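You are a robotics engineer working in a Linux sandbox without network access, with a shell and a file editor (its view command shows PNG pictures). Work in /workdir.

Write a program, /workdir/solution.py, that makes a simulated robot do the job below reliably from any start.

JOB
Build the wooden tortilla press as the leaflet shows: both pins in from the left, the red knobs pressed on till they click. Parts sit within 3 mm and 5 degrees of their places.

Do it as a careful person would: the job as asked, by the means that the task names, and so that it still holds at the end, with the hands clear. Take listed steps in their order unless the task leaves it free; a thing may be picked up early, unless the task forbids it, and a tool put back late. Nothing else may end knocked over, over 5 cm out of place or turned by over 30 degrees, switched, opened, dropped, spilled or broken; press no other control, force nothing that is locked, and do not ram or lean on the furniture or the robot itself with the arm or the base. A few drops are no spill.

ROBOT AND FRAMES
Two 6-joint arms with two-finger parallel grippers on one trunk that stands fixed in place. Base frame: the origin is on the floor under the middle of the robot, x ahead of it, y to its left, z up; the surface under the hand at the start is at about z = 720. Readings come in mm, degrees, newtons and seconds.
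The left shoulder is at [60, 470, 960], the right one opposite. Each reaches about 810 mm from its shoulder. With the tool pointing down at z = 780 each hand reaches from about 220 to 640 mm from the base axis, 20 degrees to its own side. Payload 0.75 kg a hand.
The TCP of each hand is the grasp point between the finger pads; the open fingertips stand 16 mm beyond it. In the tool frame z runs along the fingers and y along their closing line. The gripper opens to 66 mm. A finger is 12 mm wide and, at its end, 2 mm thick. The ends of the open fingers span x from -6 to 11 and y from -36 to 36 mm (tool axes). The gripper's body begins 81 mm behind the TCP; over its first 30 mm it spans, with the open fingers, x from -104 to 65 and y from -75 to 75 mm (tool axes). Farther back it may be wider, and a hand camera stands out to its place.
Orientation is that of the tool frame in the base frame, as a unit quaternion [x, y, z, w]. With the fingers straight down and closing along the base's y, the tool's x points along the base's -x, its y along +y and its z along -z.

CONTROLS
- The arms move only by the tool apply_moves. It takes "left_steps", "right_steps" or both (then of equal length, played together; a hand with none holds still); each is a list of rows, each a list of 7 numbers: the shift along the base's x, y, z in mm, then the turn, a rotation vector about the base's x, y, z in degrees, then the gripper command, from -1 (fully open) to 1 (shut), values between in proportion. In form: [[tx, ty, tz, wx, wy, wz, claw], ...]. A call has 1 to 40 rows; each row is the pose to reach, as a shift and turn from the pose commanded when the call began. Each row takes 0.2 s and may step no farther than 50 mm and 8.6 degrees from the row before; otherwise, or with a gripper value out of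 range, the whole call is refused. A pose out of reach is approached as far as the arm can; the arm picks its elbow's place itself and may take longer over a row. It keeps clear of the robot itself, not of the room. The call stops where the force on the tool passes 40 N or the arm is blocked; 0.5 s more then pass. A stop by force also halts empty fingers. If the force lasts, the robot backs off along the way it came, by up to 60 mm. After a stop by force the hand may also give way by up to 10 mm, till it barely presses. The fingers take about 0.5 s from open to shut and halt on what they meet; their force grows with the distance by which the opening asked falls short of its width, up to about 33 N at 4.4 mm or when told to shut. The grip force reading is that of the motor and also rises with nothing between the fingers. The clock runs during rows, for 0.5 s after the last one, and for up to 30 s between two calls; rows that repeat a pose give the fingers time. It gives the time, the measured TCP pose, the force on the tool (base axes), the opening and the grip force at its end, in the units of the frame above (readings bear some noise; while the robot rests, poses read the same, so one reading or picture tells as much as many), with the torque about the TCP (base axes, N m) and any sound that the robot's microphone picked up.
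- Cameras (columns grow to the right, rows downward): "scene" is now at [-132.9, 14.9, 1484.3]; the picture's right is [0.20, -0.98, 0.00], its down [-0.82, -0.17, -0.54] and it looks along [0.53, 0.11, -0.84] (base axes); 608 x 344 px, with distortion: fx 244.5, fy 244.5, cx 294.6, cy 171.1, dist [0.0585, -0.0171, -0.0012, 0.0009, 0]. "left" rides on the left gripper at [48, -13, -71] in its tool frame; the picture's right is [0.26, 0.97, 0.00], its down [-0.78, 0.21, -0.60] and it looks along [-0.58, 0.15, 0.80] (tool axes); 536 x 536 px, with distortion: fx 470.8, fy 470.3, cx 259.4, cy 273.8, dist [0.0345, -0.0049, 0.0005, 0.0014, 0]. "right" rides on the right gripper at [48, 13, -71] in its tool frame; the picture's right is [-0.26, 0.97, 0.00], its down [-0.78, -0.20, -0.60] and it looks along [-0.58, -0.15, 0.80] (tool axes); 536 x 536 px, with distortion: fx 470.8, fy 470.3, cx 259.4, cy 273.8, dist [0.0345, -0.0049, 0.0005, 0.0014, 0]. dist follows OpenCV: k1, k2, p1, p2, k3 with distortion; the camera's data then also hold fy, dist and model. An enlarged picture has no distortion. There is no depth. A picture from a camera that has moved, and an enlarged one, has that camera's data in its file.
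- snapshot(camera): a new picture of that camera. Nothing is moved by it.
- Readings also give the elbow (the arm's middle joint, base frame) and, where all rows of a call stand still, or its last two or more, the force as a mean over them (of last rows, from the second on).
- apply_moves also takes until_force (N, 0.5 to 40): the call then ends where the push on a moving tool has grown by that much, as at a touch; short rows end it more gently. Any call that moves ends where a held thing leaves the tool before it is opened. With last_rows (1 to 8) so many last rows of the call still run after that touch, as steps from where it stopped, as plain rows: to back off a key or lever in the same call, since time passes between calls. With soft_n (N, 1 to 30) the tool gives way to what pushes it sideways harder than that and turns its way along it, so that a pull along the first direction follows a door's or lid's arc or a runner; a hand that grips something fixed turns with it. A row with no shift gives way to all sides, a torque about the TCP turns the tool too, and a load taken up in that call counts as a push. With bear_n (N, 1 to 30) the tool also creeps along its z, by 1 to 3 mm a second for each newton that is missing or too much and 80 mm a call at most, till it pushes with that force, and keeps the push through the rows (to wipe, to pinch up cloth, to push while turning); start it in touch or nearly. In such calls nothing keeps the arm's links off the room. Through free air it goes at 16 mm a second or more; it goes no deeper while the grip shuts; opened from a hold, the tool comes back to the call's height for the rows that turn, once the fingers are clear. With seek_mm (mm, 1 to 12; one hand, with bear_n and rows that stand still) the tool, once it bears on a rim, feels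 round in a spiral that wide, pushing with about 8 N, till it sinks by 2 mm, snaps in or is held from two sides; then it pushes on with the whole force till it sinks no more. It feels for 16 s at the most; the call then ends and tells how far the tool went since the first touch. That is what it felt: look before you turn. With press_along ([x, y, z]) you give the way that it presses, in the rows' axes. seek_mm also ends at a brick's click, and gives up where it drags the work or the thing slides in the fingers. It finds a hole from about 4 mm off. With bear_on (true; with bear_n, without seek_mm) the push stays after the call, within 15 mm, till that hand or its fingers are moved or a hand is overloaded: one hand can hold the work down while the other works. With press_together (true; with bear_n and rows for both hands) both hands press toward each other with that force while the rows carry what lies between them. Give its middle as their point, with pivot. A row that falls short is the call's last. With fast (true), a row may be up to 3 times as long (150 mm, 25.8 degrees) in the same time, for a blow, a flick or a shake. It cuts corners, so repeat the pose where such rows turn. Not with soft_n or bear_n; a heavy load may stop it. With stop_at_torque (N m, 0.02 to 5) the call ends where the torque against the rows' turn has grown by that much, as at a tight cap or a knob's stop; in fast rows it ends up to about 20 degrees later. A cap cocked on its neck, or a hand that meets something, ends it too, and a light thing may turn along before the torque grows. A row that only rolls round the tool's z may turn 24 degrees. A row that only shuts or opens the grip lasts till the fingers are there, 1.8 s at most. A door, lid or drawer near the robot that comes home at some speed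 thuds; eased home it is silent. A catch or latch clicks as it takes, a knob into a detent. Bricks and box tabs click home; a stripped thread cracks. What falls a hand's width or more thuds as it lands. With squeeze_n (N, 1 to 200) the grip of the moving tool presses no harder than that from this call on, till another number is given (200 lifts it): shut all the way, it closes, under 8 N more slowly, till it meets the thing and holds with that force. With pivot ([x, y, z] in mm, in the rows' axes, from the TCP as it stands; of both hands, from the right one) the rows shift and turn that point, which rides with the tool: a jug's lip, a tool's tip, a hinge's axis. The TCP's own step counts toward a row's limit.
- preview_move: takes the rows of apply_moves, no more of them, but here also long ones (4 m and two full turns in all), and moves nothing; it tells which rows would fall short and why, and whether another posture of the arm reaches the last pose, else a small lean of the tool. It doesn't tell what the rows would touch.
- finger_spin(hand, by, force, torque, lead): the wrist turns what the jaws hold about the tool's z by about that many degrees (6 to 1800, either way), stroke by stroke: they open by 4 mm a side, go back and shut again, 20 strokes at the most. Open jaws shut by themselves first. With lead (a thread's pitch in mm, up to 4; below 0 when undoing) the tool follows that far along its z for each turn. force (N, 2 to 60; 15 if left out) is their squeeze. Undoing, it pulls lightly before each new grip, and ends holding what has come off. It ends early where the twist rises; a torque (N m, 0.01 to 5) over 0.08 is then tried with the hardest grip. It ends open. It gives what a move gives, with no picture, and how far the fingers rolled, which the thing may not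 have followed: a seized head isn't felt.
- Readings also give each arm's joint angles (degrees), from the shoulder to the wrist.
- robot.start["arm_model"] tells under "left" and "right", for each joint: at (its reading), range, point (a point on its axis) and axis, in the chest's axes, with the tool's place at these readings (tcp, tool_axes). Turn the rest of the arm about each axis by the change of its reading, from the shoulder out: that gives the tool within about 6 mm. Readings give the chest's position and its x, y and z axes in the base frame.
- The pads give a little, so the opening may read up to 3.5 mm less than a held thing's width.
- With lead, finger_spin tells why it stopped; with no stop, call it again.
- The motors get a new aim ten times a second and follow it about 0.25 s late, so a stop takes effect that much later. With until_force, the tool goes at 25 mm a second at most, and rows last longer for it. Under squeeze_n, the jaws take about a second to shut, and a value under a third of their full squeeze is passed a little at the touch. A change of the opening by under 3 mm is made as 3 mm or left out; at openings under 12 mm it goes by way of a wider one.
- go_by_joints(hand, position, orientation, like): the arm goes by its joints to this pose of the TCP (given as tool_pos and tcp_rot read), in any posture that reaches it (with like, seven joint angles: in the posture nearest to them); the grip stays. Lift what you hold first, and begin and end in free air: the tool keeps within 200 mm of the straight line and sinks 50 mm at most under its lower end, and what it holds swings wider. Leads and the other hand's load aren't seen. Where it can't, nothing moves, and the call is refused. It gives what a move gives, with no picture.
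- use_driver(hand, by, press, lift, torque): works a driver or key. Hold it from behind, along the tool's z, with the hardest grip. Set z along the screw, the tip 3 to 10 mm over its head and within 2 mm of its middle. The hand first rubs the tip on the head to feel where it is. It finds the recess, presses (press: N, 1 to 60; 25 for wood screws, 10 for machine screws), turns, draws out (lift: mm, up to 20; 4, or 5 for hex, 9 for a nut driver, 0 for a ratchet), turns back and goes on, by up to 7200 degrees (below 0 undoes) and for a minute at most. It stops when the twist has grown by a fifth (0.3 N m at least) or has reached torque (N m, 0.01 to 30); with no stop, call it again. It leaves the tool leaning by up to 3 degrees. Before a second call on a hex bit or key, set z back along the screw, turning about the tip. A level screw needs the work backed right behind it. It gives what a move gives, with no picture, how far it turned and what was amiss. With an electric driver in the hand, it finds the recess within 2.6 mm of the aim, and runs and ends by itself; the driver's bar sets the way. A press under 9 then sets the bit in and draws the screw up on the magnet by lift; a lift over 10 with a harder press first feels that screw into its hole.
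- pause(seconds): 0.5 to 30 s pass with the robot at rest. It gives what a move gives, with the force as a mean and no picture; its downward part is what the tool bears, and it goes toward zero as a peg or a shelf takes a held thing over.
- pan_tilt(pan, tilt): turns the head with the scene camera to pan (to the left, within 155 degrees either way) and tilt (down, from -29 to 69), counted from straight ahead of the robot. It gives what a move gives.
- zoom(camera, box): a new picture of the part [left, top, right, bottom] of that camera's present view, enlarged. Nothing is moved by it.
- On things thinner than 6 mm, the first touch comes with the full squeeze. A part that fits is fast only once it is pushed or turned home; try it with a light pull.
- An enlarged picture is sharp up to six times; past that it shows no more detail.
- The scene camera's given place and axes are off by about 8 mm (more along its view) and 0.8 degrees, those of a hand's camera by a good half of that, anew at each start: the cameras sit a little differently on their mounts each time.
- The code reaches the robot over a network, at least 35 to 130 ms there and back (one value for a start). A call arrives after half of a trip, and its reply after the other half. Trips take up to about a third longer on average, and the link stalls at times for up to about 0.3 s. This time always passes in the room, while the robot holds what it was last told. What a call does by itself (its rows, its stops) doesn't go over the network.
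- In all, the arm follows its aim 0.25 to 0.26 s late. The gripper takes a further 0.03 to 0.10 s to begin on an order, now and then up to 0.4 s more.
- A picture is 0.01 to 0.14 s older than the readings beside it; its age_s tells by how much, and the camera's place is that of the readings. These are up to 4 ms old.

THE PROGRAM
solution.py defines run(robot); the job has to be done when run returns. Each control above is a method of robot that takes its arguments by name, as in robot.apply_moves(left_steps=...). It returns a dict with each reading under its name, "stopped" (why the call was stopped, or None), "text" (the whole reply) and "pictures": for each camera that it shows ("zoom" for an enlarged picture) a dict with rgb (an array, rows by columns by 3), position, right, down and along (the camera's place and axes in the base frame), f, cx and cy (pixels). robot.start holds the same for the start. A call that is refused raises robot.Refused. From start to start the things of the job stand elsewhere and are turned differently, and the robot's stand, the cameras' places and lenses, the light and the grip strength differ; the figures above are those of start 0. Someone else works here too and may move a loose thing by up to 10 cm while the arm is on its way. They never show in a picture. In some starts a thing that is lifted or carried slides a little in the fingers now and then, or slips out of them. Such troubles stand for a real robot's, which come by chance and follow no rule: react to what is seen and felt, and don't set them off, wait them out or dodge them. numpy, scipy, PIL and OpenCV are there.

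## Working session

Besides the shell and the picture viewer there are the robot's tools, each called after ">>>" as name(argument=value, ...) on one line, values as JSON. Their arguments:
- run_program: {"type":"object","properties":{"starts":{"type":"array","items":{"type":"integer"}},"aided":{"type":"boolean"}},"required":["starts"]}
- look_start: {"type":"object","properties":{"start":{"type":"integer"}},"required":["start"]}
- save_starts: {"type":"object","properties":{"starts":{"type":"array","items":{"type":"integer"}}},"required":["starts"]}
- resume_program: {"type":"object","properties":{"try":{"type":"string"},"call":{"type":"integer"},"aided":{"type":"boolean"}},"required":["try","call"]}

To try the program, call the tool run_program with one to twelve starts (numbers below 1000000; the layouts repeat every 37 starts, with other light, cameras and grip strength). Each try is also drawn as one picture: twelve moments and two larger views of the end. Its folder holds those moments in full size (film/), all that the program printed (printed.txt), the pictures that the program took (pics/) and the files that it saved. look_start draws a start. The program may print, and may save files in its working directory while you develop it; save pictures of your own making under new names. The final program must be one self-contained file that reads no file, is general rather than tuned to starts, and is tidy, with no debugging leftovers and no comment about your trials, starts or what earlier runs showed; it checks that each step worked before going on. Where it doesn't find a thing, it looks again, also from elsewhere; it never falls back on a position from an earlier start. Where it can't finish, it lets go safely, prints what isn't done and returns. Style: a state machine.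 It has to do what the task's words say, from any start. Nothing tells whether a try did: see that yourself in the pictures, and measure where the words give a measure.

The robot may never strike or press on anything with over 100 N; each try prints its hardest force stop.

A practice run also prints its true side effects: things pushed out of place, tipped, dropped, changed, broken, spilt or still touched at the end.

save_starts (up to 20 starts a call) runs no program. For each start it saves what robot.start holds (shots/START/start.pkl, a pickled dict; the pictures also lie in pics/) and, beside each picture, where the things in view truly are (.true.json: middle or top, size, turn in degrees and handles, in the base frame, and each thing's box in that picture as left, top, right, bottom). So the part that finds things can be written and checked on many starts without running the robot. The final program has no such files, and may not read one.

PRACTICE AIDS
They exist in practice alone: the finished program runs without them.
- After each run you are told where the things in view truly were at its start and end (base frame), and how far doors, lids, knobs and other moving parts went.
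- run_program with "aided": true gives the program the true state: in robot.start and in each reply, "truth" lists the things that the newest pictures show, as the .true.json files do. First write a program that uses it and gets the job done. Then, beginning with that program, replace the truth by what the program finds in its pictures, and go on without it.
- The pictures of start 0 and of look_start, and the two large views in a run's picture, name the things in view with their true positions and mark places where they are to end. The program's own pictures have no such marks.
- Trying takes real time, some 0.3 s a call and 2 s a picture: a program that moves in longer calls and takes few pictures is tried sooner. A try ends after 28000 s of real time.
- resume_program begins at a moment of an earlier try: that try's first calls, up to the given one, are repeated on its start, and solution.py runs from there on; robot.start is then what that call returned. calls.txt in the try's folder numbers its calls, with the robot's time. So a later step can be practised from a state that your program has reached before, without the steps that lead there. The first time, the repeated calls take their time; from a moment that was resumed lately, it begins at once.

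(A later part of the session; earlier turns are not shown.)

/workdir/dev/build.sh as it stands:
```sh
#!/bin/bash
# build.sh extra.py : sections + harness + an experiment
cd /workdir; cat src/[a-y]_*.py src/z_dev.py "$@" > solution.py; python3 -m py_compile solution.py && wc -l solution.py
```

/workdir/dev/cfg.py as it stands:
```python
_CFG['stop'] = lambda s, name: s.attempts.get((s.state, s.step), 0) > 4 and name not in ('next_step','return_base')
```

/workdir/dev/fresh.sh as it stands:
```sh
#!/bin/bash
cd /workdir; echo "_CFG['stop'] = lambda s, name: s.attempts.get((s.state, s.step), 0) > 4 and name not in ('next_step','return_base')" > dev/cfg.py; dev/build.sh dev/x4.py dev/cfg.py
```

```bash
cd /workdir; cat src/f_bench.py; cat dev/x4.py
```

```text
# ------------------------------------------------------------------------------------------------ the things on the table

def turns_about(axis, count):
    return [pose(turn=axis * 360 * k / count) for k in range(count)]


# The rotations that leave a part looking the same, and the directions in a part that can point up when it rests.
SYMMETRIES = {"block": turns_about(Z, 2), "post": turns_about(Z, 2), "lid": [pose()], "lever": turns_about(X, 2), "base": [pose()],
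              "bar": [A @ B for A in turns_about(Z, 2) for B in turns_about(X, 2)], "pin": turns_about(Y, 24), "knob": turns_about(Y, 24)}
UPWARD = {"block": [Z, X, Y, -Z], "post": [Z, X, Y, -Z], "lid": [Z], "lever": [Z, Y], "bar": [Z, Y], "base": [Z],
          "pin": [unit(Z + Y / 14), -Y], "knob": [Z, Y, -Y]}


def resting_poses(kind, up, step):
    """A part at rest on z = 0 with its middle over the origin, in all headings that look different."""
    shape, axis = SHAPES[kind], np.cross(up, Z)
    T = pose(turn=(unit(axis) if axis.any() else X) * np.arccos(up[2]) / DEGREE)
    T[:3, 3] = -np.r_[carry(T, shape.middle)[:2], carry(T, shape.skin)[:, 2].min()]
    period = 360 / sum(np.allclose(carry(S, up), up) for S in SYMMETRIES[kind])
    return [pose(turn=heading * Z) @ T for heading in np.linspace(0, period, int(np.ceil(period / step)), endpoint=False)]


def mismatch(kind, A, B):
    """The distance between the middles of a part at two poses, and the least angle between them."""
    middle = SHAPES[kind].middle
    angles = [np.arccos(np.clip((np.trace((inv(A) @ B @ S)[:3, :3]) - 1) / 2, -1, 1)) for S in SYMMETRIES[kind]]
    if kind in ("pin", "knob"):
        angles = [np.arccos(np.clip(A[:3, 1] @ B[:3, 1], -1, 1))]
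    return length(carry(A, middle) - carry(B, middle)), min(angles) / DEGREE


def distinct(kind, poses, distance, angle, most=7):
    """The first few of the poses that differ from each other by a distance or by an angle."""
    kept = []
    for T in poses:
        if all(np.any(np.greater(mismatch(kind, T, other), (distance, angle))) for other in kept):
            kept.append(T)
        if len(kept) == most:
            break
    return kept


def resting_base(along, tipping=(-145, -112)):
    """The pose of the base, in the board's axes, when its middle is drawn out to `along`.

    It rides on the near brackets with its far edge on the board, and tips on the way till its near edge is on the table.
    """
    if along > -1.2:
        return pose((along, 0, BASE_THICKNESS))
    tilts = -(BRACKET_HEIGHT + BOARD_THICKNESS) / max(-11 - along, 100), BRACKET_HEIGHT / max(241 + along, 100)
    tilt = np.interp(along, tipping, tilts)
    return pose((along, 0, BRACKET_HEIGHT - (along + 126) * tilt), tilt / DEGREE * Y) @ pose(BASE_THICKNESS * Z)


TRACK = (-185, -150, -112, -90, -70, -55, -46, -39, -32, -25, -18, -11, -5, -1.5, -0.5, 0.5)  # the base's stops on its way back
ASKEW = np.array([-15.0, 4.0])  # how far its near and its far end are aside as it comes up to the far brackets


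class Bench:
    """The board, the base and the loose parts, and the search for them."""

    def __init__(self, rig):
        self.belief = belief = rig.belief
        self.rig, self.room = rig, rig.room
        self.board = belief.add(Body("board", rig.room, pose((560, 0, TABLE_Z + BOARD_THICKNESS))), spread((45, 45, 3), (0.2, 0.2, 2)))
        self.base = belief.add(Body("base", self.board, pose(BASE_THICKNESS * Z)), spread((0.8, 0.8, 0.1), (0.05, 0.05, 0.4)))
        for kind in ("leaflet", "shirt"):
            belief.add(Body(kind, self.board))
        self.parts = [belief.add(Body(kind, self.board, pose(place)), spread(1, 1))
                      for kind, places in STOCK.items() for place in places or [(0, 400, 0)]]
        for part in self.parts:
            part.known = False

    @property
    def things(self):
        return [body for body in (self.board, self.base, *self.parts) if body.known]

    @property
    def base_ends(self):
        """The middles of the base's near and far lower edge, in the board's axes."""
        return carry(self.base.local, [(-120, 0, -BASE_THICKNESS), (120, 0, -BASE_THICKNESS)])

    @property
    def along(self):
        return self.base_ends[:, 0].mean()

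    @property
    def base_is_home(self):
        return self.along > -2.5 and self.base_ends[:, 2].max() < 2.5

    def base_corners(self):
        """The side to which the base is turned, and how far its leading and its trailing far corner are between the brackets."""
        corners = carry(self.base.local, [(120, 85, -BASE_THICKNESS), (120, -85, -BASE_THICKNESS)])[:, 0] - BRACKET_END
        return 1 if corners[1] > corners[0] else -1, corners.max(), corners.min()

    def course(self):
        """The next stage of the base's way home: how far along the board, and where its near and far end are to be sideways.

        The far brackets leave a millimetre of play. So the base comes up askew and one corner goes in with room to spare.
        Then it swings straight, its far end bearing on that corner's bracket, while the other corner goes in.
        """
        (side, leading, trailing), ends = self.base_corners(), self.base_ends[:, 1]
        if leading > 1.5 and trailing < 3:
            near, far = side * ends
            swing = min(far - near, 7.5)
            return self.along + 3.5, side * (max(far - swing, -1.5) - np.array([far - near - swing, 0]))
        stop = next(stop for stop in TRACK if stop >= min(self.along + 2.5, 0))
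        most = 0.45 * max(stop - self.along, 1)
        return stop, ends + (side * ASKEW * (trailing < 3) - ends).clip(-most, most)

    def hitch(self, slack):
        """The end of the base (0 near, 1 far) that has to go sideways before the base can slide on, and to where; or None."""
        side, leading, trailing = self.base_corners()
        near, far = side * self.base_ends[:, 1]
        if trailing >= 3:
            return (0, 0.0) if abs(near) > slack + np.interp(self.along, (-25, -5, -1.5, 0), (14, 2.2, 1.3, 0.3)) else None
        if leading > 1.5:
            return (1, -1.5 * side) if trailing > -2.5 and far > 2 + slack else None
        if leading > -6 and abs(far - ASKEW[1]) > 3.8 + slack / 2:
            return 1, ASKEW[1] * side
        return (0, ASKEW[0] * side) if leading > -6 and far - near < 10 - slack else None

    def fit(self, views):
        """Fits all that is known, and the fingers that stand apart, to the views. Gives the share of each body's edges found."""
        return self.rig.look(views, self.things + [finger for arm in self.rig.arms if arm.gap > 15 for finger in arm.fingers])

    def floors(self, spots):
        """The points over these spots on which a thing could rest: the level ones, and those on the press, with its tilt."""
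        origins, depth = np.c_[spots, np.full(len(spots), TABLE_Z + 200)], np.full(len(spots), 205.0)
        tilted = np.zeros(len(spots), bool)
        for body in self.things:
            if body.root is self.room:
                back = inv(body.pose)
                reach = SHAPES[body.kind].cast(carry(back, origins), -back[:3, 2])
                tilted, depth = np.where(reach < depth, body.rides_on(self.base), tilted), np.minimum(depth, reach)
        points = origins - np.outer(depth, Z)
        return (points[~tilted], pose()), (points[tilted], pose(turn=turn_of(self.base.pose)))

    def guesses(self, kind, search, centre, radius):
        """Poses in which a part could rest near a point, the most likely first."""
        step, found = 1.6 * search.coarse, []
        inner = list(PATCHES[kind].values())[0].mean(axis=0)
        for (spots, tilt), up in itertools.product(self.floors(grid(centre[:2] - radius, centre[:2] + radius, step)), UPWARD[kind]):
            poses = [tilt @ T for T in resting_poses(kind, up, step / SHAPES[kind].size / DEGREE) if len(spots)]
            for T in poses:
                if T is poses[0] or length(inner - SHAPES[kind].middle) > 12:
                    shifts = spots[search.tinted(kind, spots + carry(T, inner))]
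                if len(shifts):
                    merit = search.rate(kind, T, shifts)[0]
                    found += [(merit[i], shifted(T, shifts[i])) for i in np.argsort(-merit)[:4]]
        return [T for merit, T in sorted(found, key=lambda guess: -guess[0]) if merit > 0.05]

    def overlaps(self, body, T):
        shape = SHAPES[body.kind]
        core = carry(T, (shape.skin + shape.middle) / 2)
        return any(SHAPES[other.kind].gap(carry(inv(other.pose), core)) < 0 for other in self.things if other not in (self.board, body))

    def merit(self, body, views, shares, sight=0.1):
        """How well the views bear out a body's pose, for each view's worth of it that they show, counting at least `sight`."""
        merit, seen = Search(self.belief, views, [body], 1.2).weigh(body, shares.get(body, 0))
        return merit / max(seen, sight)

    def choose(self, body, views, guesses, parent, least):
        """Tries guesses (pose, deviations, their frame) and keeps the best one whose merit for each view is at least `least`."""
        belief, judge = self.belief, Search(self.belief, views, [body], 1.2)
        saved, best = belief.save(), (0.0, None)
        for T, deviations, frame in guesses:
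            belief.put(body, parent, T, deviations, frame)
            counts = np.array(list(belief.fit(views, [body]).values())).reshape(-1, 2)
            merit, seen = judge.weigh(body, counts[:, 0] @ counts[:, 1] / max(counts[:, 0].sum(), 1))
            if merit > max(best[0], least * seen) and seen > 0.3 and not self.overlaps(body, body.pose):
                best = (merit, belief.save())
            belief.restore(saved)
        belief.restore(best[1] or saved)
        for view in views:
            view.pose = view.camera.pose
        return best[1] is not None

    def find_again(self, part, views):
        """Searches the views for a part that is not quite where it was."""
        before, part.known = part.pose, False
        return (self.choose(part, views, [(before, spread(3, 3), pose(part.middle))], part.parent, 0.55)
                or self.find_in_stock(part, views) or self.find(part, views, part.middle, 125))

    def find_in_stock(self, part, views):
        places = [self.board.pose @ pose(place) for place in STOCK[part.kind]]
        guesses = [(T, spread((0.8, 0.8, 0.3), (0.6, 0.6, 1.5)), T) for T in places if not self.overlaps(part, T)]
        return self.choose(part, views, guesses, self.board, 0.38)

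    def find(self, part, views, centre, radius):
        """Searches the views for a part that is not known at present, and tells whether it was found."""
        shape, least = SHAPES[part.kind], 0.68 if part.kind in ("block", "post", "bar", "lid") else 0.58
        coarse, tilt = max(3.0, shape.size / 14), 4 if part.kind == "bar" else 1.5
        poses = self.guesses(part.kind, Search(self.belief, views, (), coarse), centre, radius)
        poses = distinct(part.kind, (T for T in poses if not self.overlaps(part, T)), 3 * coarse, 25)
        flat, leaning = spread((coarse, coarse, 0.6 * tilt), (tilt, tilt, 6)), spread((2 * coarse, 2 * coarse, 8), (12, 12, 9))
        return any(self.choose(part, views, [(T, deviations, pose(carry(T, shape.middle))) for T in poses[:count]], self.board, least)
                   for deviations, count in ((flat, 7), (leaning, 3)))

    def base_guesses(self, views):
        """Poses for the base along the whole track on which it is drawn out, the most likely first."""
        search = Search(self.belief, views, [body for body in self.things if body.rides_on(self.base)], 5.0)
        asides, guesses = grid((0, -36, 0), (0, 36, 0), 6), []
        track = [*(resting_base(along, (-110, -109)) for along in range(-240, -110, 6)),
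                 *(resting_base(along, (-146, -145)) for along in range(-144, 1, 6))]
        for rest, yaw in itertools.product(track, range(-12, 13, 3)):
            T = self.board.pose @ rest @ pose(turn=yaw * Z)
            merit = search.rate("base", T, asides)[0]
            guesses.append((merit.max(), shifted(T, asides[merit.argmax()])))
        return [T for _, T in sorted(guesses, key=lambda guess: -guess[0])]

    def fit_base(self, views, guesses, least):
        """Fits the base from guesses (pose, deviations). Gives the shares of the best fit if it shows enough of its edges."""
        saved, best = self.belief.save(), (least, None, None)
        for T, deviations in guesses:
            self.belief.put(self.base, self.board, T, deviations)
            shares = self.fit(views)
            if shares.get(self.base, 0) > best[0]:
                best = (shares[self.base] + 0.03, shares, self.belief.save())
            self.belief.restore(saved)
        self.belief.restore(best[2] or saved)
        return best[1]

    def find_base(self, views):
        """Searches the views for the base, first near where it was. Gives the shares of the fit."""
        near = [(self.base.pose, scale * spread((1, 1.3, 0.3), (0.4, 0.3, 0.5))) for scale in (0.5, 3, 8)]
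        shares = (self.fit_base(views, near, 0.6)
                  or self.fit_base(views, [(T, spread((4, 4, 2), (1, 2.5, 2))) for T in self.base_guesses(views)[:4]], 0.72))
        if not shares:
            raise Trouble("the base is not to be seen")
        return shares

    def find_in_hand(self, arm, views, shares):
        """Searches the views for a better pose of a part that may have slid or swung in the fingers. Tells whether it is seen."""
        part, pads, found = arm.held, arm.pose @ pose(FINGERTIP - 6 * Z), []
        search, slides = Search(self.belief, views, [part], 2.5), grid((-32, 0, -20), (32, 0, 32), 4) @ pads[:3, :3].T
        for swing in range(-90, 91, 6):
            T = pads @ pose(turn=swing * Y) @ inv(pads) @ part.pose
            merit = search.rate(part.kind, T, slides)[0]
            found += [(merit[i], shifted(T, slides[i])) for i in np.argsort(-merit)[:3]]
        pinched = [T for _, T in sorted(found, key=lambda guess: -guess[0]) if SHAPES[part.kind].gap((inv(T) @ pads)[None, :3, 3]) < 8]
        guesses = [(T, spread((2.5, 0.4, 2.5), (0.8, 3.5, 0.8)), pads) for T in [part.pose, *distinct(part.kind, pinched, 7, 10)[:3]]]
        present = self.merit(part, views, shares)
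        return self.choose(part, views, guesses, arm.tool, max(0.3, present + 0.08)) or present > 0.3 or shares.get(part, 0) > 0.5

# ---- dev wrapper
_CFG = dict(stop=None, resume=None)
def _rel(job, body):
    T = inv(job.base.pose) @ body.pose
    return '%s %s' % (T[:3, 3], turn_of(T))
def _wrap(cls, name, after=None):
    f = getattr(cls, name)
    def g(s, *a, **k):
        n0 = _DEV['n']
        try: r = f(s, *a, **k)
        except Trouble as e:
            _say('  !', name, e); raise
        if after: after(s, r, n0, *a, **k)
        return r
    setattr(cls, name, g)
def _sd(job, body, other, point): return np.sqrt(np.diag(job.belief.doubt(body, other, point)))
def _after_watch(s, r, n0, moved):
    arm = s.arm; part = arm.held; nose = carry(part.pose, MATINGS[part.kind].nose)
    _say('  watch', r, 'nose', carry(inv(s.seat(s.step)), nose) - MATINGS[part.kind].nose, 'ang %.1f' % s.misfit(s.step, part)[2], 'sd', _sd(s, part, s.base, nose), 'F', arm.force, 'gap', arm.gap)
_wrap(Job, 'watch', _after_watch)
_wrap(Job, 'look_at_base', lambda s, r, n0, *a: _say('  base', s.base.local[:3, 3], turn_of(s.base.local), 'ends', s.bench.base_ends.round(1).tolist()))
_wrap(Job, 'plan', lambda s, r, n0, parts: _say('  plan', r[0].kind, r[0].middle, r[1].arm.name, 'cost %.1f+%.1f' % (r[1].cost, r[1].grasp.cost), 'z', r[1].tool[:3, 2].round(2).tolist(), 'open', r[1].opening, 'tip', carry(r[1].grasp.pose, FINGERTIP)))
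_wrap(Job, 'release', lambda s, r, n0, st, part, parent: _say('  released', _rel(s, part)))
_wrap(Rig, 'settle', lambda s, r, n0, arm, T, nose=FINGERTIP, *a, **k: _say('  settle', arm.name[0], _DEV['n'] - n0, 'calls miss', carry(T, nose) - carry(arm.pose, nose), 'ang %.1f' % apart(T, arm.pose)[1], 'F', arm.force))
_wrap(Rig, 'press', lambda s, r, n0, goals, *a, **k: _say('  press', _DEV['n'] - n0, 'calls', *('%s miss %s F %s' % (arm.name[0], carry(T, nose) - carry(arm.pose, nose), arm.force) for arm, (T, nose, _) in goals.items())))
_wrap(Rig, 'grip', lambda s, r, n0, arm, opening: _say('  grip', arm.name[0], opening, '->', arm.gap))
_wrap(Rig, 'travel', lambda s, r, n0, arm, T: _say('  travel', arm.name[0], carry(arm.pose, FINGERTIP), 'miss %.1f %.1f' % apart(T, arm.pose), 'q', arm.q.round(0)))
class _Stop(BaseException): pass
_NAMES = dict(block='hinge block', post='lever post', lid='press lid', bar='pressure bar', lever='press lever', pin='steel pin', knob='red knob', base='press base')
def _truth(s, every):
    things = _DEV['truth']['things'] if isinstance(_DEV['truth'], dict) else _DEV['truth']
    out = []
    for part in [s.base, *list(s.placed.values())[0 if every else -2:]]:
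        same = [np.array(t.get('centre', (0, 0, 0))) - part.middle for t in things if t['name'] == _NAMES[part.kind]]
        if same and min(map(length, same)) < 25: out.append('%s %s' % (part.kind, min(same, key=length)))
    _say('  truth-belief', *out)
def _state(name):
    f = getattr(Job, name)
    def g(s):
        _say('=====', name, s.step.name, s.attempts.get((s.state, s.step)), 'cpu %.0f' % _time.process_time())
        if name in ('next_step', 'true_up', 'report'):
            for step, part in list(s.placed.items())[-1 if name == 'next_step' else 0:]:
                _say('  placed', step.name, _rel(s, part), 'misfit', np.array(s.misfit(step, part)))
        if name in ('next_step', 'return_base', 'report') and _DEV['truth']: _truth(s, name != 'next_step')
        _dump('state%04d_%s' % (_DEV['n'], name), s)
        if _CFG['stop'] and _CFG['stop'](s, name): raise _Stop
        try: return f(s)
        except Trouble as e:
            _say('  TROUBLE', e); raise
        except Exception:
            import traceback; _say('  TROUBLE crash', traceback.format_exc()); raise
    setattr(Job, name, g)
for _n in 'survey draw_base next_step pick set_aside mate push_home let_go return_base true_up report'.split(): _state(_n)
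def run(robot):
    _register()
    if _CFG['resume']:
        job = _pickle.load(open(_CFG['resume'], 'rb')); job.rig.robot = robot
        new = {s.name: s for s in STEPS}; job.step = new[job.step.name]; job.attempts = {}
        job.placed = {new[s.name]: p for s, p in job.placed.items()}; job.clicked = {new[s.name] for s in job.clicked}
        _DEV['n'] = int(_os.path.basename(_CFG['resume'])[5:9])
        if _CFG.get('fix'): _CFG['fix'](job)
    else: job = Job(robot)
    _DEV['job'] = job
    try: job.run()
    except _Stop: _say('stopped by request')
    except Exception:
        import traceback; _say(traceback.format_exc()); raise
```

```bash
cd /workdir; python3 dev/undef.py | grep -v "unused local"; dev/fresh.sh
```

```text
used once: []
attr? self STIFFNESS 1019
2672 solution.py
```

>>> run_program(starts=[76,56,45,51,79,86,78,47,53,44,3,15], aided=true)

```text
start 76: the program ran to its end; ended at 1541 s after 963 calls; force stops 0; side effects: none; picture: runs/033_start76/film.png
truly, at the start (base frame, mm): hinge block middle [649.0, 407.0, 749.0], turned -74.0 degrees; hinge block middle [569.0, 255.0, 758.0], turned -90.0 degrees; lever post middle [501.0, 255.0, 776.0], turned -90.0 degrees; lever post middle [435.0, 255.0, 776.0], turned -90.0 degrees; press lid middle [535.0, -370.0, 753.0], turned -90.0 degrees; pressure bar middle [459.0, 342.0, 736.0], turned 126.0 degrees; press lever middle [536.0, -235.0, 741.0], turned -90.0 degrees; steel pin middle [575.0, 144.0, 745.0], turned -2.0 degrees; steel pin middle [495.0, 144.0, 745.0], turned -2.0 degrees; red knob middle [575.0, -176.0, 743.0], turned -94.0 degrees; red knob middle [495.0, -176.0, 743.0], turned -93.0 degrees; press base middle [535.0, -40.0, 743.0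], turned -90.0 degrees; tortilla press board middle [535.0, -40.0, 733.0], turned -90.0 degrees
truly, at the end (base frame, mm): hinge block middle [637.0, -9.0, 772.0], turned -90.0 degrees; hinge block middle [637.0, -72.0, 772.0], turned -90.0 degrees; lever post middle [437.0, -13.0, 790.0], turned -89.0 degrees; lever post middle [438.0, -68.0, 790.0], turned -90.0 degrees; press lid middle [552.0, -41.0, 781.0], turned -90.0 degrees; pressure bar middle [527.0, -41.0, 802.0], turned 90.0 degrees; press lever middle [538.0, -40.0, 821.0], turned -90.0 degrees; steel pin middle [437.0, -37.0, 820.0], turned -180.0 degrees; steel pin middle [637.0, -38.0, 784.0], turned 0.0 degrees; red knob middle [437.0, -93.0, 820.0], turned -180.0 degrees; red knob middle [637.0, -93.0, 784.0], turned -180.0 degrees; yellow t-shirt middle [535.0, -582.0, 758.0], its own corners (two of the hem, then the upper outer ends) [[537.0, -655.0, 721.0], [527.0, -594.0, 721.0], [621.0, -527.0, 721.0], [455.0, -636.0, 721.0]], the middle of its top edge [537.0, -502.0, 732.0], 18% lying open
mate (lever knob): the knob is not to be seen in the hand
Not done: left lever post

start 56: the program ran to its end; ended at 1248 s after 809 calls; force stops 0; side effects: none; picture: runs/033_start56/film.png
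truly, at the start (base frame, mm): hinge block middle [629.0, 400.0, 758.0], turned 68.0 degrees; hinge block middle [569.0, 305.0, 758.0], turned -90.0 degrees; lever post middle [443.0, 224.0, 776.0], turned -47.0 degrees; lever post middle [435.0, 305.0, 776.0], turned -90.0 degrees; press lid middle [536.0, -320.0, 753.0], turned -90.0 degrees; pressure bar middle [505.0, 428.0, 736.0], turned 162.0 degrees; press lever middle [536.0, -185.0, 741.0], turned -90.0 degrees; steel pin middle [575.0, 194.0, 745.0], turned -2.0 degrees; steel pin middle [495.0, 194.0, 745.0], turned -2.0 degrees; red knob middle [575.0, -125.0, 743.0], turned -94.0 degrees; red knob middle [495.0, -125.0, 743.0], turned -93.0 degrees; press base middle [535.0, 10.0, 743.0], turned -90.0 degrees; tortilla press board middle [535.0, 10.0, 733.0], turned -90.0 degrees
truly, at the end (base frame, mm): hinge block middle [638.0, 42.0, 772.0], turned 90.0 degrees; hinge block middle [638.0, -21.0, 772.0], turned -90.0 degrees; lever post middle [438.0, -17.0, 790.0], turned -90.0 degrees; lever post middle [438.0, 38.0, 790.0], turned -90.0 degrees; press lid middle [552.0, 10.0, 781.0], turned -90.0 degrees; pressure bar middle [527.0, 10.0, 802.0], turned 90.0 degrees; press lever middle [539.0, 10.0, 821.0], turned -90.0 degrees; steel pin middle [438.0, 13.0, 820.0], turned -179.0 degrees; steel pin middle [637.0, 14.0, 784.0], turned 0.0 degrees; red knob middle [439.0, -42.0, 820.0], turned -179.0 degrees; red knob middle [637.0, -42.0, 784.0], turned 0.0 degrees; yellow t-shirt middle [535.0, -532.0, 758.0], its own corners (two of the hem, then the upper outer ends) [[537.0, -605.0, 721.0], [527.0, -544.0, 721.0], [621.0, -477.0, 721.0], [455.0, -586.0, 721.0]], the middle of its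 top edge [537.0, -452.0, 732.0], 18% lying open
The tortilla press is built.

start 45: the program ran to its end; ended at 3139 s after 1603 calls; force stops 0; side effects: none; picture: runs/033_start45/film.png
truly, at the start (base frame, mm): hinge block middle [731.0, 300.0, 749.0], turned 24.0 degrees; hinge block middle [619.0, 305.0, 758.0], turned -90.0 degrees; lever post middle [551.0, 305.0, 776.0], turned -90.0 degrees; lever post middle [485.0, 223.0, 776.0], turned 137.0 degrees; press lid middle [585.0, -320.0, 753.0], turned -90.0 degrees; pressure bar middle [698.0, 377.0, 736.0], turned 57.0 degrees; press lever middle [586.0, -185.0, 741.0], turned -90.0 degrees; steel pin middle [625.0, 194.0, 745.0], turned 1.0 degrees; steel pin middle [545.0, 194.0, 745.0], turned 1.0 degrees; red knob middle [625.0, -126.0, 743.0], turned -91.0 degrees; red knob middle [545.0, -126.0, 743.0], turned -90.0 degrees; press base middle [585.0, 10.0, 743.0], turned -90.0 degrees; tortilla press board middle [585.0, 10.0, 733.0], turned -90.0 degrees
truly, at the end (base frame, mm): hinge block middle [682.0, 10.0, 773.0], turned -102.0 degrees; hinge block middle [669.0, -52.0, 773.0], turned -102.0 degrees; lever post middle [487.0, 47.0, 798.0], turned -102.0 degrees; lever post middle [476.0, -7.0, 798.0], turned 78.0 degrees; press lid middle [593.0, -3.0, 785.0], turned -102.0 degrees; pressure bar middle [569.0, 2.0, 807.0], turned 78.0 degrees; press lever middle [581.0, -2.0, 825.0], turned -103.0 degrees; steel pin middle [484.0, 22.0, 828.0], turned 168.0 degrees; steel pin middle [677.0, -18.0, 785.0], turned 168.0 degrees; red knob middle [472.0, -32.0, 828.0], turned 168.0 degrees; red knob middle [665.0, -72.0, 785.0], turned 168.0 degrees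; yellow t-shirt middle [585.0, -532.0, 758.0], its own corners (two of the hem, then the upper outer ends) [[587.0, -605.0, 721.0], [577.0, -544.0, 721.0], [671.0, -477.0, 721.0], [505.0, -586.0, 721.0]], the middle of its top edge [587.0, -452.0, 732.0], 18% lying open
Not done: base back in its brackets

start 51: the program ran to its end; ended at 1461 s after 923 calls; force stops 0; side effects: none; picture: runs/033_start51/film.png
truly, at the start (base frame, mm): hinge block middle [704.0, 239.0, 758.0], turned 135.0 degrees; hinge block middle [619.0, 305.0, 758.0], turned -90.0 degrees; lever post middle [551.0, 305.0, 776.0], turned -90.0 degrees; lever post middle [505.0, 230.0, 776.0], turned 8.0 degrees; press lid middle [585.0, -320.0, 753.0], turned -90.0 degrees; pressure bar middle [656.0, 358.0, 736.0], turned 87.0 degrees; press lever middle [586.0, -185.0, 741.0], turned -90.0 degrees; steel pin middle [625.0, 194.0, 745.0], turned -2.0 degrees; steel pin middle [545.0, 194.0, 745.0], turned -2.0 degrees; red knob middle [625.0, -126.0, 743.0], turned -94.0 degrees; red knob middle [545.0, -126.0, 743.0], turned -93.0 degrees; press base middle [585.0, 10.0, 743.0], turned -90.0 degrees; tortilla press board middle [585.0, 10.0, 733.0], turned -90.0 degrees
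truly, at the end (base frame, mm): hinge block middle [687.0, 41.0, 772.0], turned 90.0 degrees; hinge block middle [687.0, -22.0, 772.0], turned -90.0 degrees; lever post middle [487.0, 36.0, 790.0], turned -90.0 degrees; lever post middle [487.0, -19.0, 790.0], turned -90.0 degrees; press lid middle [601.0, 9.0, 781.0], turned -90.0 degrees; pressure bar middle [576.0, 8.0, 802.0], turned 90.0 degrees; press lever middle [588.0, 10.0, 821.0], turned -89.0 degrees; steel pin middle [487.0, 12.0, 820.0], turned 180.0 degrees; steel pin middle [686.0, 12.0, 784.0], turned -180.0 degrees; red knob middle [487.0, -44.0, 820.0], turned 180.0 degrees; red knob middle [686.0, -44.0, 784.0], turned 0.0 degrees; yellow t-shirt middle [585.0, -532.0, 758.0], its own corners (two of the hem, then the upper outer ends) [[587.0, -605.0, 721.0], [577.0, -544.0, 721.0], [671.0, -477.0, 721.0], [505.0, -586.0, 721.0]], the middle of its top edge [587.0, -452.0, 732.0], 18% lying open
drawing back: the right hand met something
mate (lever): the lever has slipped from the fingers
The tortilla press is built.

start 79: the program ran to its end; ended at 187 s after 93 calls; force stops 0; side effects: none; picture: runs/033_start79/film.png
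truly, at the start (base frame, mm): hinge block middle [724.0, 368.0, 731.0], turned 38.0 degrees; hinge block middle [569.0, 255.0, 758.0], turned -90.0 degrees; lever post middle [501.0, 255.0, 776.0], turned -90.0 degrees; lever post middle [435.0, 255.0, 776.0], turned -90.0 degrees; press lid middle [536.0, -370.0, 753.0], turned -90.0 degrees; pressure bar middle [506.0, 410.0, 732.0], turned -82.0 degrees; press lever middle [536.0, -235.0, 741.0], turned -90.0 degrees; steel pin middle [575.0, 144.0, 745.0], turned -1.0 degrees; steel pin middle [495.0, 144.0, 745.0], turned -1.0 degrees; red knob middle [575.0, -175.0, 743.0], turned -90.0 degrees; red knob middle [495.0, -175.0, 743.0], turned -90.0 degrees; press base middle [535.0, -40.0, 743.0], turned -90.0 degrees; tortilla press board middle [535.0, -40.0, 733.0], turned -90.0 degrees
truly, at the end (base frame, mm): hinge block middle [758.0, 429.0, 731.0], turned 42.0 degrees; hinge block middle [468.0, -74.0, 787.0], turned -91.0 degrees; lever post middle [501.0, 255.0, 776.0], turned -90.0 degrees; lever post middle [435.0, 255.0, 776.0], turned -90.0 degrees; press lid middle [535.0, -370.0, 753.0], turned -90.0 degrees; pressure bar middle [506.0, 410.0, 732.0], turned -82.0 degrees; press lever middle [536.0, -235.0, 741.0], turned -90.0 degrees; steel pin middle [575.0, 144.0, 745.0], turned 0.0 degrees; steel pin middle [495.0, 144.0, 745.0], turned 0.0 degrees; red knob middle [575.0, -175.0, 743.0], turned -90.0 degrees; red knob middle [495.0, -175.0, 743.0], turned -90.0 degrees; yellow t-shirt middle [535.0, -582.0, 758.0], its own corners (two of the hem, then the upper outer ends) [[537.0, -655.0, 721.0], [527.0, -594.0, 721.0], [621.0, -527.0, 721.0], [455.0, -636.0, 721.0]], the middle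 of its top edge [537.0, -502.0, 732.0], 18% lying open
pick (left hinge block): no grasp suits the block
pick (left hinge block): no grasp suits the block
pick (left hinge block): no grasp suits the block

start 86: the program ran to its end; ended at 1318 s after 862 calls; force stops 0; side effects: none; picture: runs/033_start86/film.png
truly, at the start (base frame, mm): hinge block middle [589.0, 453.0, 731.0], turned -103.0 degrees; hinge block middle [569.0, 255.0, 758.0], turned -90.0 degrees; lever post middle [501.0, 255.0, 776.0], turned -90.0 degrees; lever post middle [435.0, 255.0, 776.0], turned -90.0 degrees; press lid middle [535.0, -370.0, 753.0], turned -90.0 degrees; pressure bar middle [462.0, 342.0, 736.0], turned 63.0 degrees; press lever middle [536.0, -235.0, 741.0], turned -90.0 degrees; steel pin middle [575.0, 144.0, 745.0], turned -2.0 degrees; steel pin middle [495.0, 144.0, 745.0], turned -2.0 degrees; red knob middle [575.0, -176.0, 743.0], turned -91.0 degrees; red knob middle [495.0, -176.0, 743.0], turned -90.0 degrees; press base middle [535.0, -40.0, 743.0], turned -90.0 degrees; tortilla press board middle [535.0, -40.0, 733.0], turned -90.0 degrees
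truly, at the end (base frame, mm): hinge block middle [639.0, -11.0, 772.0], turned 90.0 degrees; hinge block middle [639.0, -73.0, 772.0], turned -90.0 degrees; lever post middle [439.0, -15.0, 790.0], turned -90.0 degrees; lever post middle [439.0, -69.0, 790.0], turned -90.0 degrees; press lid middle [554.0, -43.0, 781.0], turned -89.0 degrees; pressure bar middle [529.0, -44.0, 802.0], turned -90.0 degrees; press lever middle [540.0, -43.0, 821.0], turned -90.0 degrees; steel pin middle [439.0, -39.0, 820.0], turned 179.0 degrees; steel pin middle [638.0, -39.0, 784.0], turned 0.0 degrees; red knob middle [438.0, -94.0, 820.0], turned 179.0 degrees; red knob middle [638.0, -95.0, 784.0], turned 180.0 degrees; yellow t-shirt middle [535.0, -582.0, 758.0], its own corners (two of the hem, then the upper outer ends) [[537.0, -655.0, 721.0], [527.0, -594.0, 721.0], [621.0, -527.0, 721.0], [455.0, -636.0, 721.0]], the middle of its top edge [537.0, -502.0, 732.0], 18% lying open
The tortilla press is built.

start 78: the program ran to its end; ended at 1603 s after 1020 calls; force stops 1, the hardest at 40 N; side effects: none; picture: runs/033_start78/film.png
truly, at the start (base frame, mm): hinge block middle [599.0, 404.0, 758.0], turned 162.0 degrees; hinge block middle [487.0, 223.0, 758.0], turned 122.0 degrees; lever post middle [551.0, 305.0, 776.0], turned -90.0 degrees; lever post middle [485.0, 305.0, 776.0], turned -90.0 degrees; press lid middle [586.0, -320.0, 753.0], turned -90.0 degrees; pressure bar middle [679.0, 388.0, 736.0], turned 142.0 degrees; press lever middle [586.0, -185.0, 741.0], turned -90.0 degrees; steel pin middle [625.0, 194.0, 745.0], turned -2.0 degrees; steel pin middle [545.0, 194.0, 745.0], turned -2.0 degrees; red knob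 middle [625.0, -125.0, 743.0], turned -94.0 degrees; red knob middle [545.0, -125.0, 743.0], turned -93.0 degrees; press base middle [585.0, 10.0, 743.0], turned -90.0 degrees; tortilla press board middle [585.0, 10.0, 733.0], turned -90.0 degrees
truly, at the end (base frame, mm): hinge block middle [686.0, -22.0, 772.0], turned 90.0 degrees; hinge block middle [686.0, 41.0, 772.0], turned -91.0 degrees; lever post middle [486.0, 38.0, 790.0], turned -90.0 degrees; lever post middle [486.0, -17.0, 790.0], turned -90.0 degrees; press lid middle [601.0, 11.0, 781.0], turned -91.0 degrees; pressure bar middle [575.0, 11.0, 802.0], turned 89.0 degrees; press lever middle [586.0, 9.0, 821.0], turned -91.0 degrees; steel pin middle [486.0, 13.0, 820.0], turned -180.0 degrees; steel pin middle [685.0, 12.0, 784.0], turned 180.0 degrees; red knob middle [486.0, -42.0, 820.0], turned -180.0 degrees; red knob middle [685.0, -44.0, 784.0], turned 0.0 degrees; yellow t-shirt middle [585.0, -532.0, 758.0], its own corners (two of the hem, then the upper outer ends) [[587.0, -605.0, 721.0], [577.0, -544.0, 721.0], [671.0, -477.0, 721.0], [505.0, -586.0, 721.0]], the middle of its top edge [587.0, -452.0, 732.0], 18% lying open
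pick (pressure bar): the left hand met something
Not done: left lever post, lever pin

start 47: the program ran to its end; ended at 1576 s after 1012 calls; force stops 0; side effects: none; picture: runs/033_start47/film.png
truly, at the start (base frame, mm): hinge block middle [713.0, 319.0, 758.0], turned 78.0 degrees; hinge block middle [619.0, 255.0, 758.0], turned -90.0 degrees; lever post middle [551.0, 255.0, 776.0], turned -90.0 degrees; lever post middle [485.0, 255.0, 776.0], turned -90.0 degrees; press lid middle [585.0, -370.0, 753.0], turned -90.0 degrees; pressure bar middle [647.0, 382.0, 736.0], turned 14.0 degrees; press lever middle [586.0, -235.0, 741.0], turned -90.0 degrees; steel pin middle [625.0, 144.0, 745.0], turned -2.0 degrees; steel pin middle [545.0, 144.0, 745.0], turned -2.0 degrees; red knob middle [625.0, -176.0, 743.0], turned -94.0 degrees; red knob middle [545.0, -176.0, 743.0], turned -93.0 degrees; press base middle [585.0, -40.0, 743.0], turned -90.0 degrees; tortilla press board middle [585.0, -40.0, 733.0], turned -90.0 degrees
truly, at the end (base frame, mm): hinge block middle [685.0, -10.0, 772.0], turned 90.0 degrees; hinge block middle [685.0, -72.0, 772.0], turned -90.0 degrees; lever post middle [486.0, -69.0, 790.0], turned -88.0 degrees; lever post middle [485.0, -14.0, 790.0], turned -88.0 degrees; press lid middle [600.0, -42.0, 781.0], turned -89.0 degrees; pressure bar middle [575.0, -42.0, 802.0], turned 91.0 degrees; press lever middle [587.0, -41.0, 821.0], turned -90.0 degrees; steel pin middle [486.0, -38.0, 820.0], turned 0.0 degrees; steel pin middle [684.0, -38.0, 784.0], turned 0.0 degrees; red knob middle [486.0, -93.0, 820.0], turned 0.0 degrees; red knob middle [685.0, -94.0, 784.0], turned 0.0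 degrees; yellow t-shirt middle [585.0, -582.0, 758.0], its own corners (two of the hem, then the upper outer ends) [[587.0, -655.0, 721.0], [577.0, -594.0, 721.0], [671.0, -527.0, 721.0], [505.0, -636.0, 721.0]], the middle of its top edge [587.0, -502.0, 732.0], 18% lying open
Not done: left lever post, lever pin, lever knob

start 53: the program ran to its end; ended at 688 s after 483 calls; force stops 1, the hardest at 40 N; side effects: none; picture: runs/033_start53/film.png
truly, at the start (base frame, mm): hinge block middle [474.0, 437.0, 758.0], turned -107.0 degrees; hinge block middle [569.0, 305.0, 758.0], turned -90.0 degrees; lever post middle [501.0, 305.0, 776.0], turned -90.0 degrees; lever post middle [435.0, 305.0, 776.0], turned -90.0 degrees; press lid middle [535.0, -320.0, 753.0], turned -90.0 degrees; pressure bar middle [618.0, 454.0, 734.0], turned 142.0 degrees; press lever middle [536.0, -185.0, 741.0], turned -90.0 degrees; steel pin middle [575.0, 194.0, 745.0], turned -1.0 degrees; steel pin middle [495.0, 194.0, 745.0], turned -1.0 degrees; red knob middle [575.0, -126.0, 743.0], turned -91.0 degrees; red knob middle [495.0, -126.0, 743.0], turned -90.0 degrees; press base middle [535.0, 10.0, 743.0], turned -90.0 degrees; tortilla press board middle [535.0, 10.0, 733.0], turned -90.0 degrees
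truly, at the end (base frame, mm): hinge block middle [472.0, -41.0, 789.0], turned -97.0 degrees; hinge block middle [480.0, 22.0, 789.0], turned -97.0 degrees; lever post middle [280.0, 43.0, 784.0], turned -97.0 degrees; lever post middle [274.0, -11.0, 784.0], turned -97.0 degrees; press lid middle [391.0, 0.0, 788.0], turned -97.0 degrees; pressure bar middle [618.0, 454.0, 734.0], turned 143.0 degrees; press lever middle [536.0, -186.0, 741.0], turned -90.0 degrees; steel pin middle [574.0, 193.0, 745.0], turned 0.0 degrees; steel pin middle [475.0, -6.0, 801.0], turned 174.0 degrees; red knob middle [575.0, -126.0, 743.0], turned -90.0 degrees; red knob middle [476.0, -163.0, 740.0], turned -93.0 degrees; tortilla press board middle [535.0, 9.0, 733.0], turned -90.0 degrees; press base middle [381.0, 3.0, 748.0], turned -97.0 degrees; yellow t-shirt middle [535.0, -532.0, 758.0], its own corners (two of the hem, then the upper outer ends) [[537.0, -605.0, 721.0], [527.0, -544.0, 721.0], [621.0, -477.0, 721.0], [455.0, -586.0, 721.0]], the middle of its top edge [537.0, -452.0, 732.0], 18% lying open; tortilla press leaflet middle [807.0, -45.0, 853.0], turned -85.0 degrees
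push_home (hinge knob): the right fingers cannot get at the knob
push_home (hinge knob): the right fingers cannot get at the knob
push_home (hinge knob): the right fingers cannot get at the knob

start 44: the program ran to its end; ended at 1467 s after 977 calls; force stops 0; side effects: none; picture: runs/033_start44/film.png
truly, at the start (base frame, mm): hinge block middle [660.0, 365.0, 758.0], turned -16.0 degrees; hinge block middle [569.0, 255.0, 758.0], turned -90.0 degrees; lever post middle [501.0, 255.0, 776.0], turned -90.0 degrees; lever post middle [435.0, 255.0, 776.0], turned -90.0 degrees; press lid middle [535.0, -370.0, 753.0], turned -90.0 degrees; pressure bar middle [488.0, 385.0, 736.0], turned 64.0 degrees; press lever middle [536.0, -235.0, 741.0], turned -90.0 degrees; steel pin middle [575.0, 144.0, 745.0], turned -2.0 degrees; steel pin middle [495.0, 144.0, 745.0], turned -2.0 degrees; red knob middle [575.0, -176.0, 743.0], turned -94.0 degrees; red knob middle [495.0, -176.0, 743.0], turned -93.0 degrees; press base middle [535.0, -40.0, 743.0], turned -90.0 degrees; tortilla press board middle [535.0, -40.0, 733.0], turned -90.0 degrees
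truly, at the end (base frame, mm): hinge block middle [638.0, -9.0, 772.0], turned -90.0 degrees; hinge block middle [638.0, -72.0, 772.0], turned -89.0 degrees; lever post middle [438.0, -13.0, 790.0], turned -89.0 degrees; lever post middle [438.0, -68.0, 790.0], turned -90.0 degrees; press lid middle [553.0, -43.0, 781.0], turned -89.0 degrees; pressure bar middle [528.0, -44.0, 802.0], turned -88.0 degrees; press lever middle [540.0, -42.0, 821.0], turned -90.0 degrees; steel pin middle [438.0, -38.0, 820.0], turned -179.0 degrees; steel pin middle [637.0, -38.0, 784.0], turned 0.0 degrees; red knob middle [439.0, -93.0, 820.0], turned -179.0 degrees; red knob middle [637.0, -94.0, 784.0], turned -1.0 degrees; yellow t-shirt middle [535.0, -582.0, 758.0], its own corners (two of the hem, then the upper outer ends) [[537.0, -655.0, 721.0], [527.0, -594.0, 721.0], [621.0, -527.0, 721.0], [455.0, -636.0, 721.0]], the middle of its top edge [537.0, -502.0, 732.0], 18% lying open
Not done: left lever post, pressure bar

start 3: the program ran to its end; ended at 1247 s after 825 calls; force stops 0; side effects: none; picture: runs/033_start3/film.png
truly, at the start (base frame, mm): hinge block middle [668.0, 347.0, 758.0], turned -157.0 degrees; hinge block middle [569.0, 305.0, 758.0], turned -90.0 degrees; lever post middle [501.0, 305.0, 776.0], turned -90.0 degrees; lever post middle [435.0, 305.0, 776.0], turned -90.0 degrees; press lid middle [535.0, -320.0, 753.0], turned -90.0 degrees; pressure bar middle [532.0, 444.0, 735.0], turned -42.0 degrees; press lever middle [536.0, -185.0, 741.0], turned -90.0 degrees; steel pin middle [575.0, 194.0, 745.0], turned -2.0 degrees; steel pin middle [495.0, 194.0, 745.0], turned -2.0 degrees; red knob middle [575.0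, -126.0, 743.0], turned -91.0 degrees; red knob middle [495.0, -125.0, 743.0], turned -90.0 degrees; press base middle [535.0, 10.0, 743.0], turned -90.0 degrees
truly, at the end (base frame, mm): hinge block middle [639.0, -21.0, 772.0], turned 90.0 degrees; hinge block middle [638.0, 42.0, 772.0], turned -90.0 degrees; lever post middle [439.0, 38.0, 790.0], turned -90.0 degrees; lever post middle [439.0, -17.0, 790.0], turned -90.0 degrees; press lid middle [553.0, 9.0, 781.0], turned -89.0 degrees; pressure bar middle [528.0, 9.0, 802.0], turned -89.0 degrees; press lever middle [538.0, 10.0, 821.0], turned -90.0 degrees; steel pin middle [438.0, 13.0, 820.0], turned -180.0 degrees; steel pin middle [638.0, 14.0, 784.0], turned -180.0 degrees; red knob middle [438.0, -42.0, 820.0], turned -180.0 degrees; red knob middle [638.0, -42.0, 784.0], turned -180.0 degrees; yellow t-shirt middle [535.0, -532.0, 758.0], its own corners (two of the hem, then the upper outer ends) [[537.0, -605.0, 721.0], [527.0, -544.0, 721.0], [621.0, -477.0, 721.0], [455.0, -586.0, 721.0]], the middle of its top edge [537.0, -452.0, 732.0], 18% lying open
The tortilla press is built.

start 15: the program ran to its end; ended at 1454 s after 890 calls; force stops 0; side effects: none; picture: runs/033_start15/film.png
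truly, at the start (base frame, mm): hinge block middle [485.0, 455.0, 731.0], turned -89.0 degrees; hinge block middle [569.0, 255.0, 758.0], turned -90.0 degrees; lever post middle [501.0, 255.0, 776.0], turned -90.0 degrees; lever post middle [435.0, 255.0, 776.0], turned -90.0 degrees; press lid middle [535.0, -370.0, 753.0], turned -90.0 degrees; pressure bar middle [582.0, 388.0, 736.0], turned 15.0 degrees; press lever middle [536.0, -235.0, 741.0], turned -90.0 degrees; steel pin middle [575.0, 144.0, 745.0], turned -1.0 degrees; steel pin middle [495.0, 144.0, 745.0], turned -1.0 degrees; red knob middle [575.0, -176.0, 743.0], turned -91.0 degrees; red knob middle [495.0, -175.0, 743.0], turned -90.0 degrees; press base middle [535.0, -40.0, 743.0], turned -90.0 degrees; tortilla press board middle [535.0, -40.0, 733.0], turned -90.0 degrees
truly, at the end (base frame, mm): hinge block middle [638.0, -72.0, 772.0], turned 90.0 degrees; hinge block middle [638.0, -9.0, 772.0], turned -90.0 degrees; lever post middle [438.0, -14.0, 790.0], turned -90.0 degrees; lever post middle [438.0, -69.0, 790.0], turned -91.0 degrees; press lid middle [552.0, -41.0, 781.0], turned -90.0 degrees; pressure bar middle [527.0, -41.0, 802.0], turned 90.0 degrees; press lever middle [539.0, -40.0, 821.0], turned -90.0 degrees; steel pin middle [438.0, -38.0, 820.0], turned -180.0 degrees; steel pin middle [637.0, -38.0, 784.0], turned 0.0 degrees; red knob middle [438.0, -94.0, 820.0], turned -180.0 degrees; red knob middle [638.0, -93.0, 784.0], turned -180.0 degrees; yellow t-shirt middle [535.0, -582.0, 758.0], its own corners (two of the hem, then the upper outer ends) [[537.0, -655.0, 721.0], [527.0, -594.0, 721.0], [621.0, -527.0, 721.0], [455.0, -636.0, 721.0]], the middle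 of its top edge [537.0, -502.0, 732.0], 18% lying open
The tortilla press is built.
```

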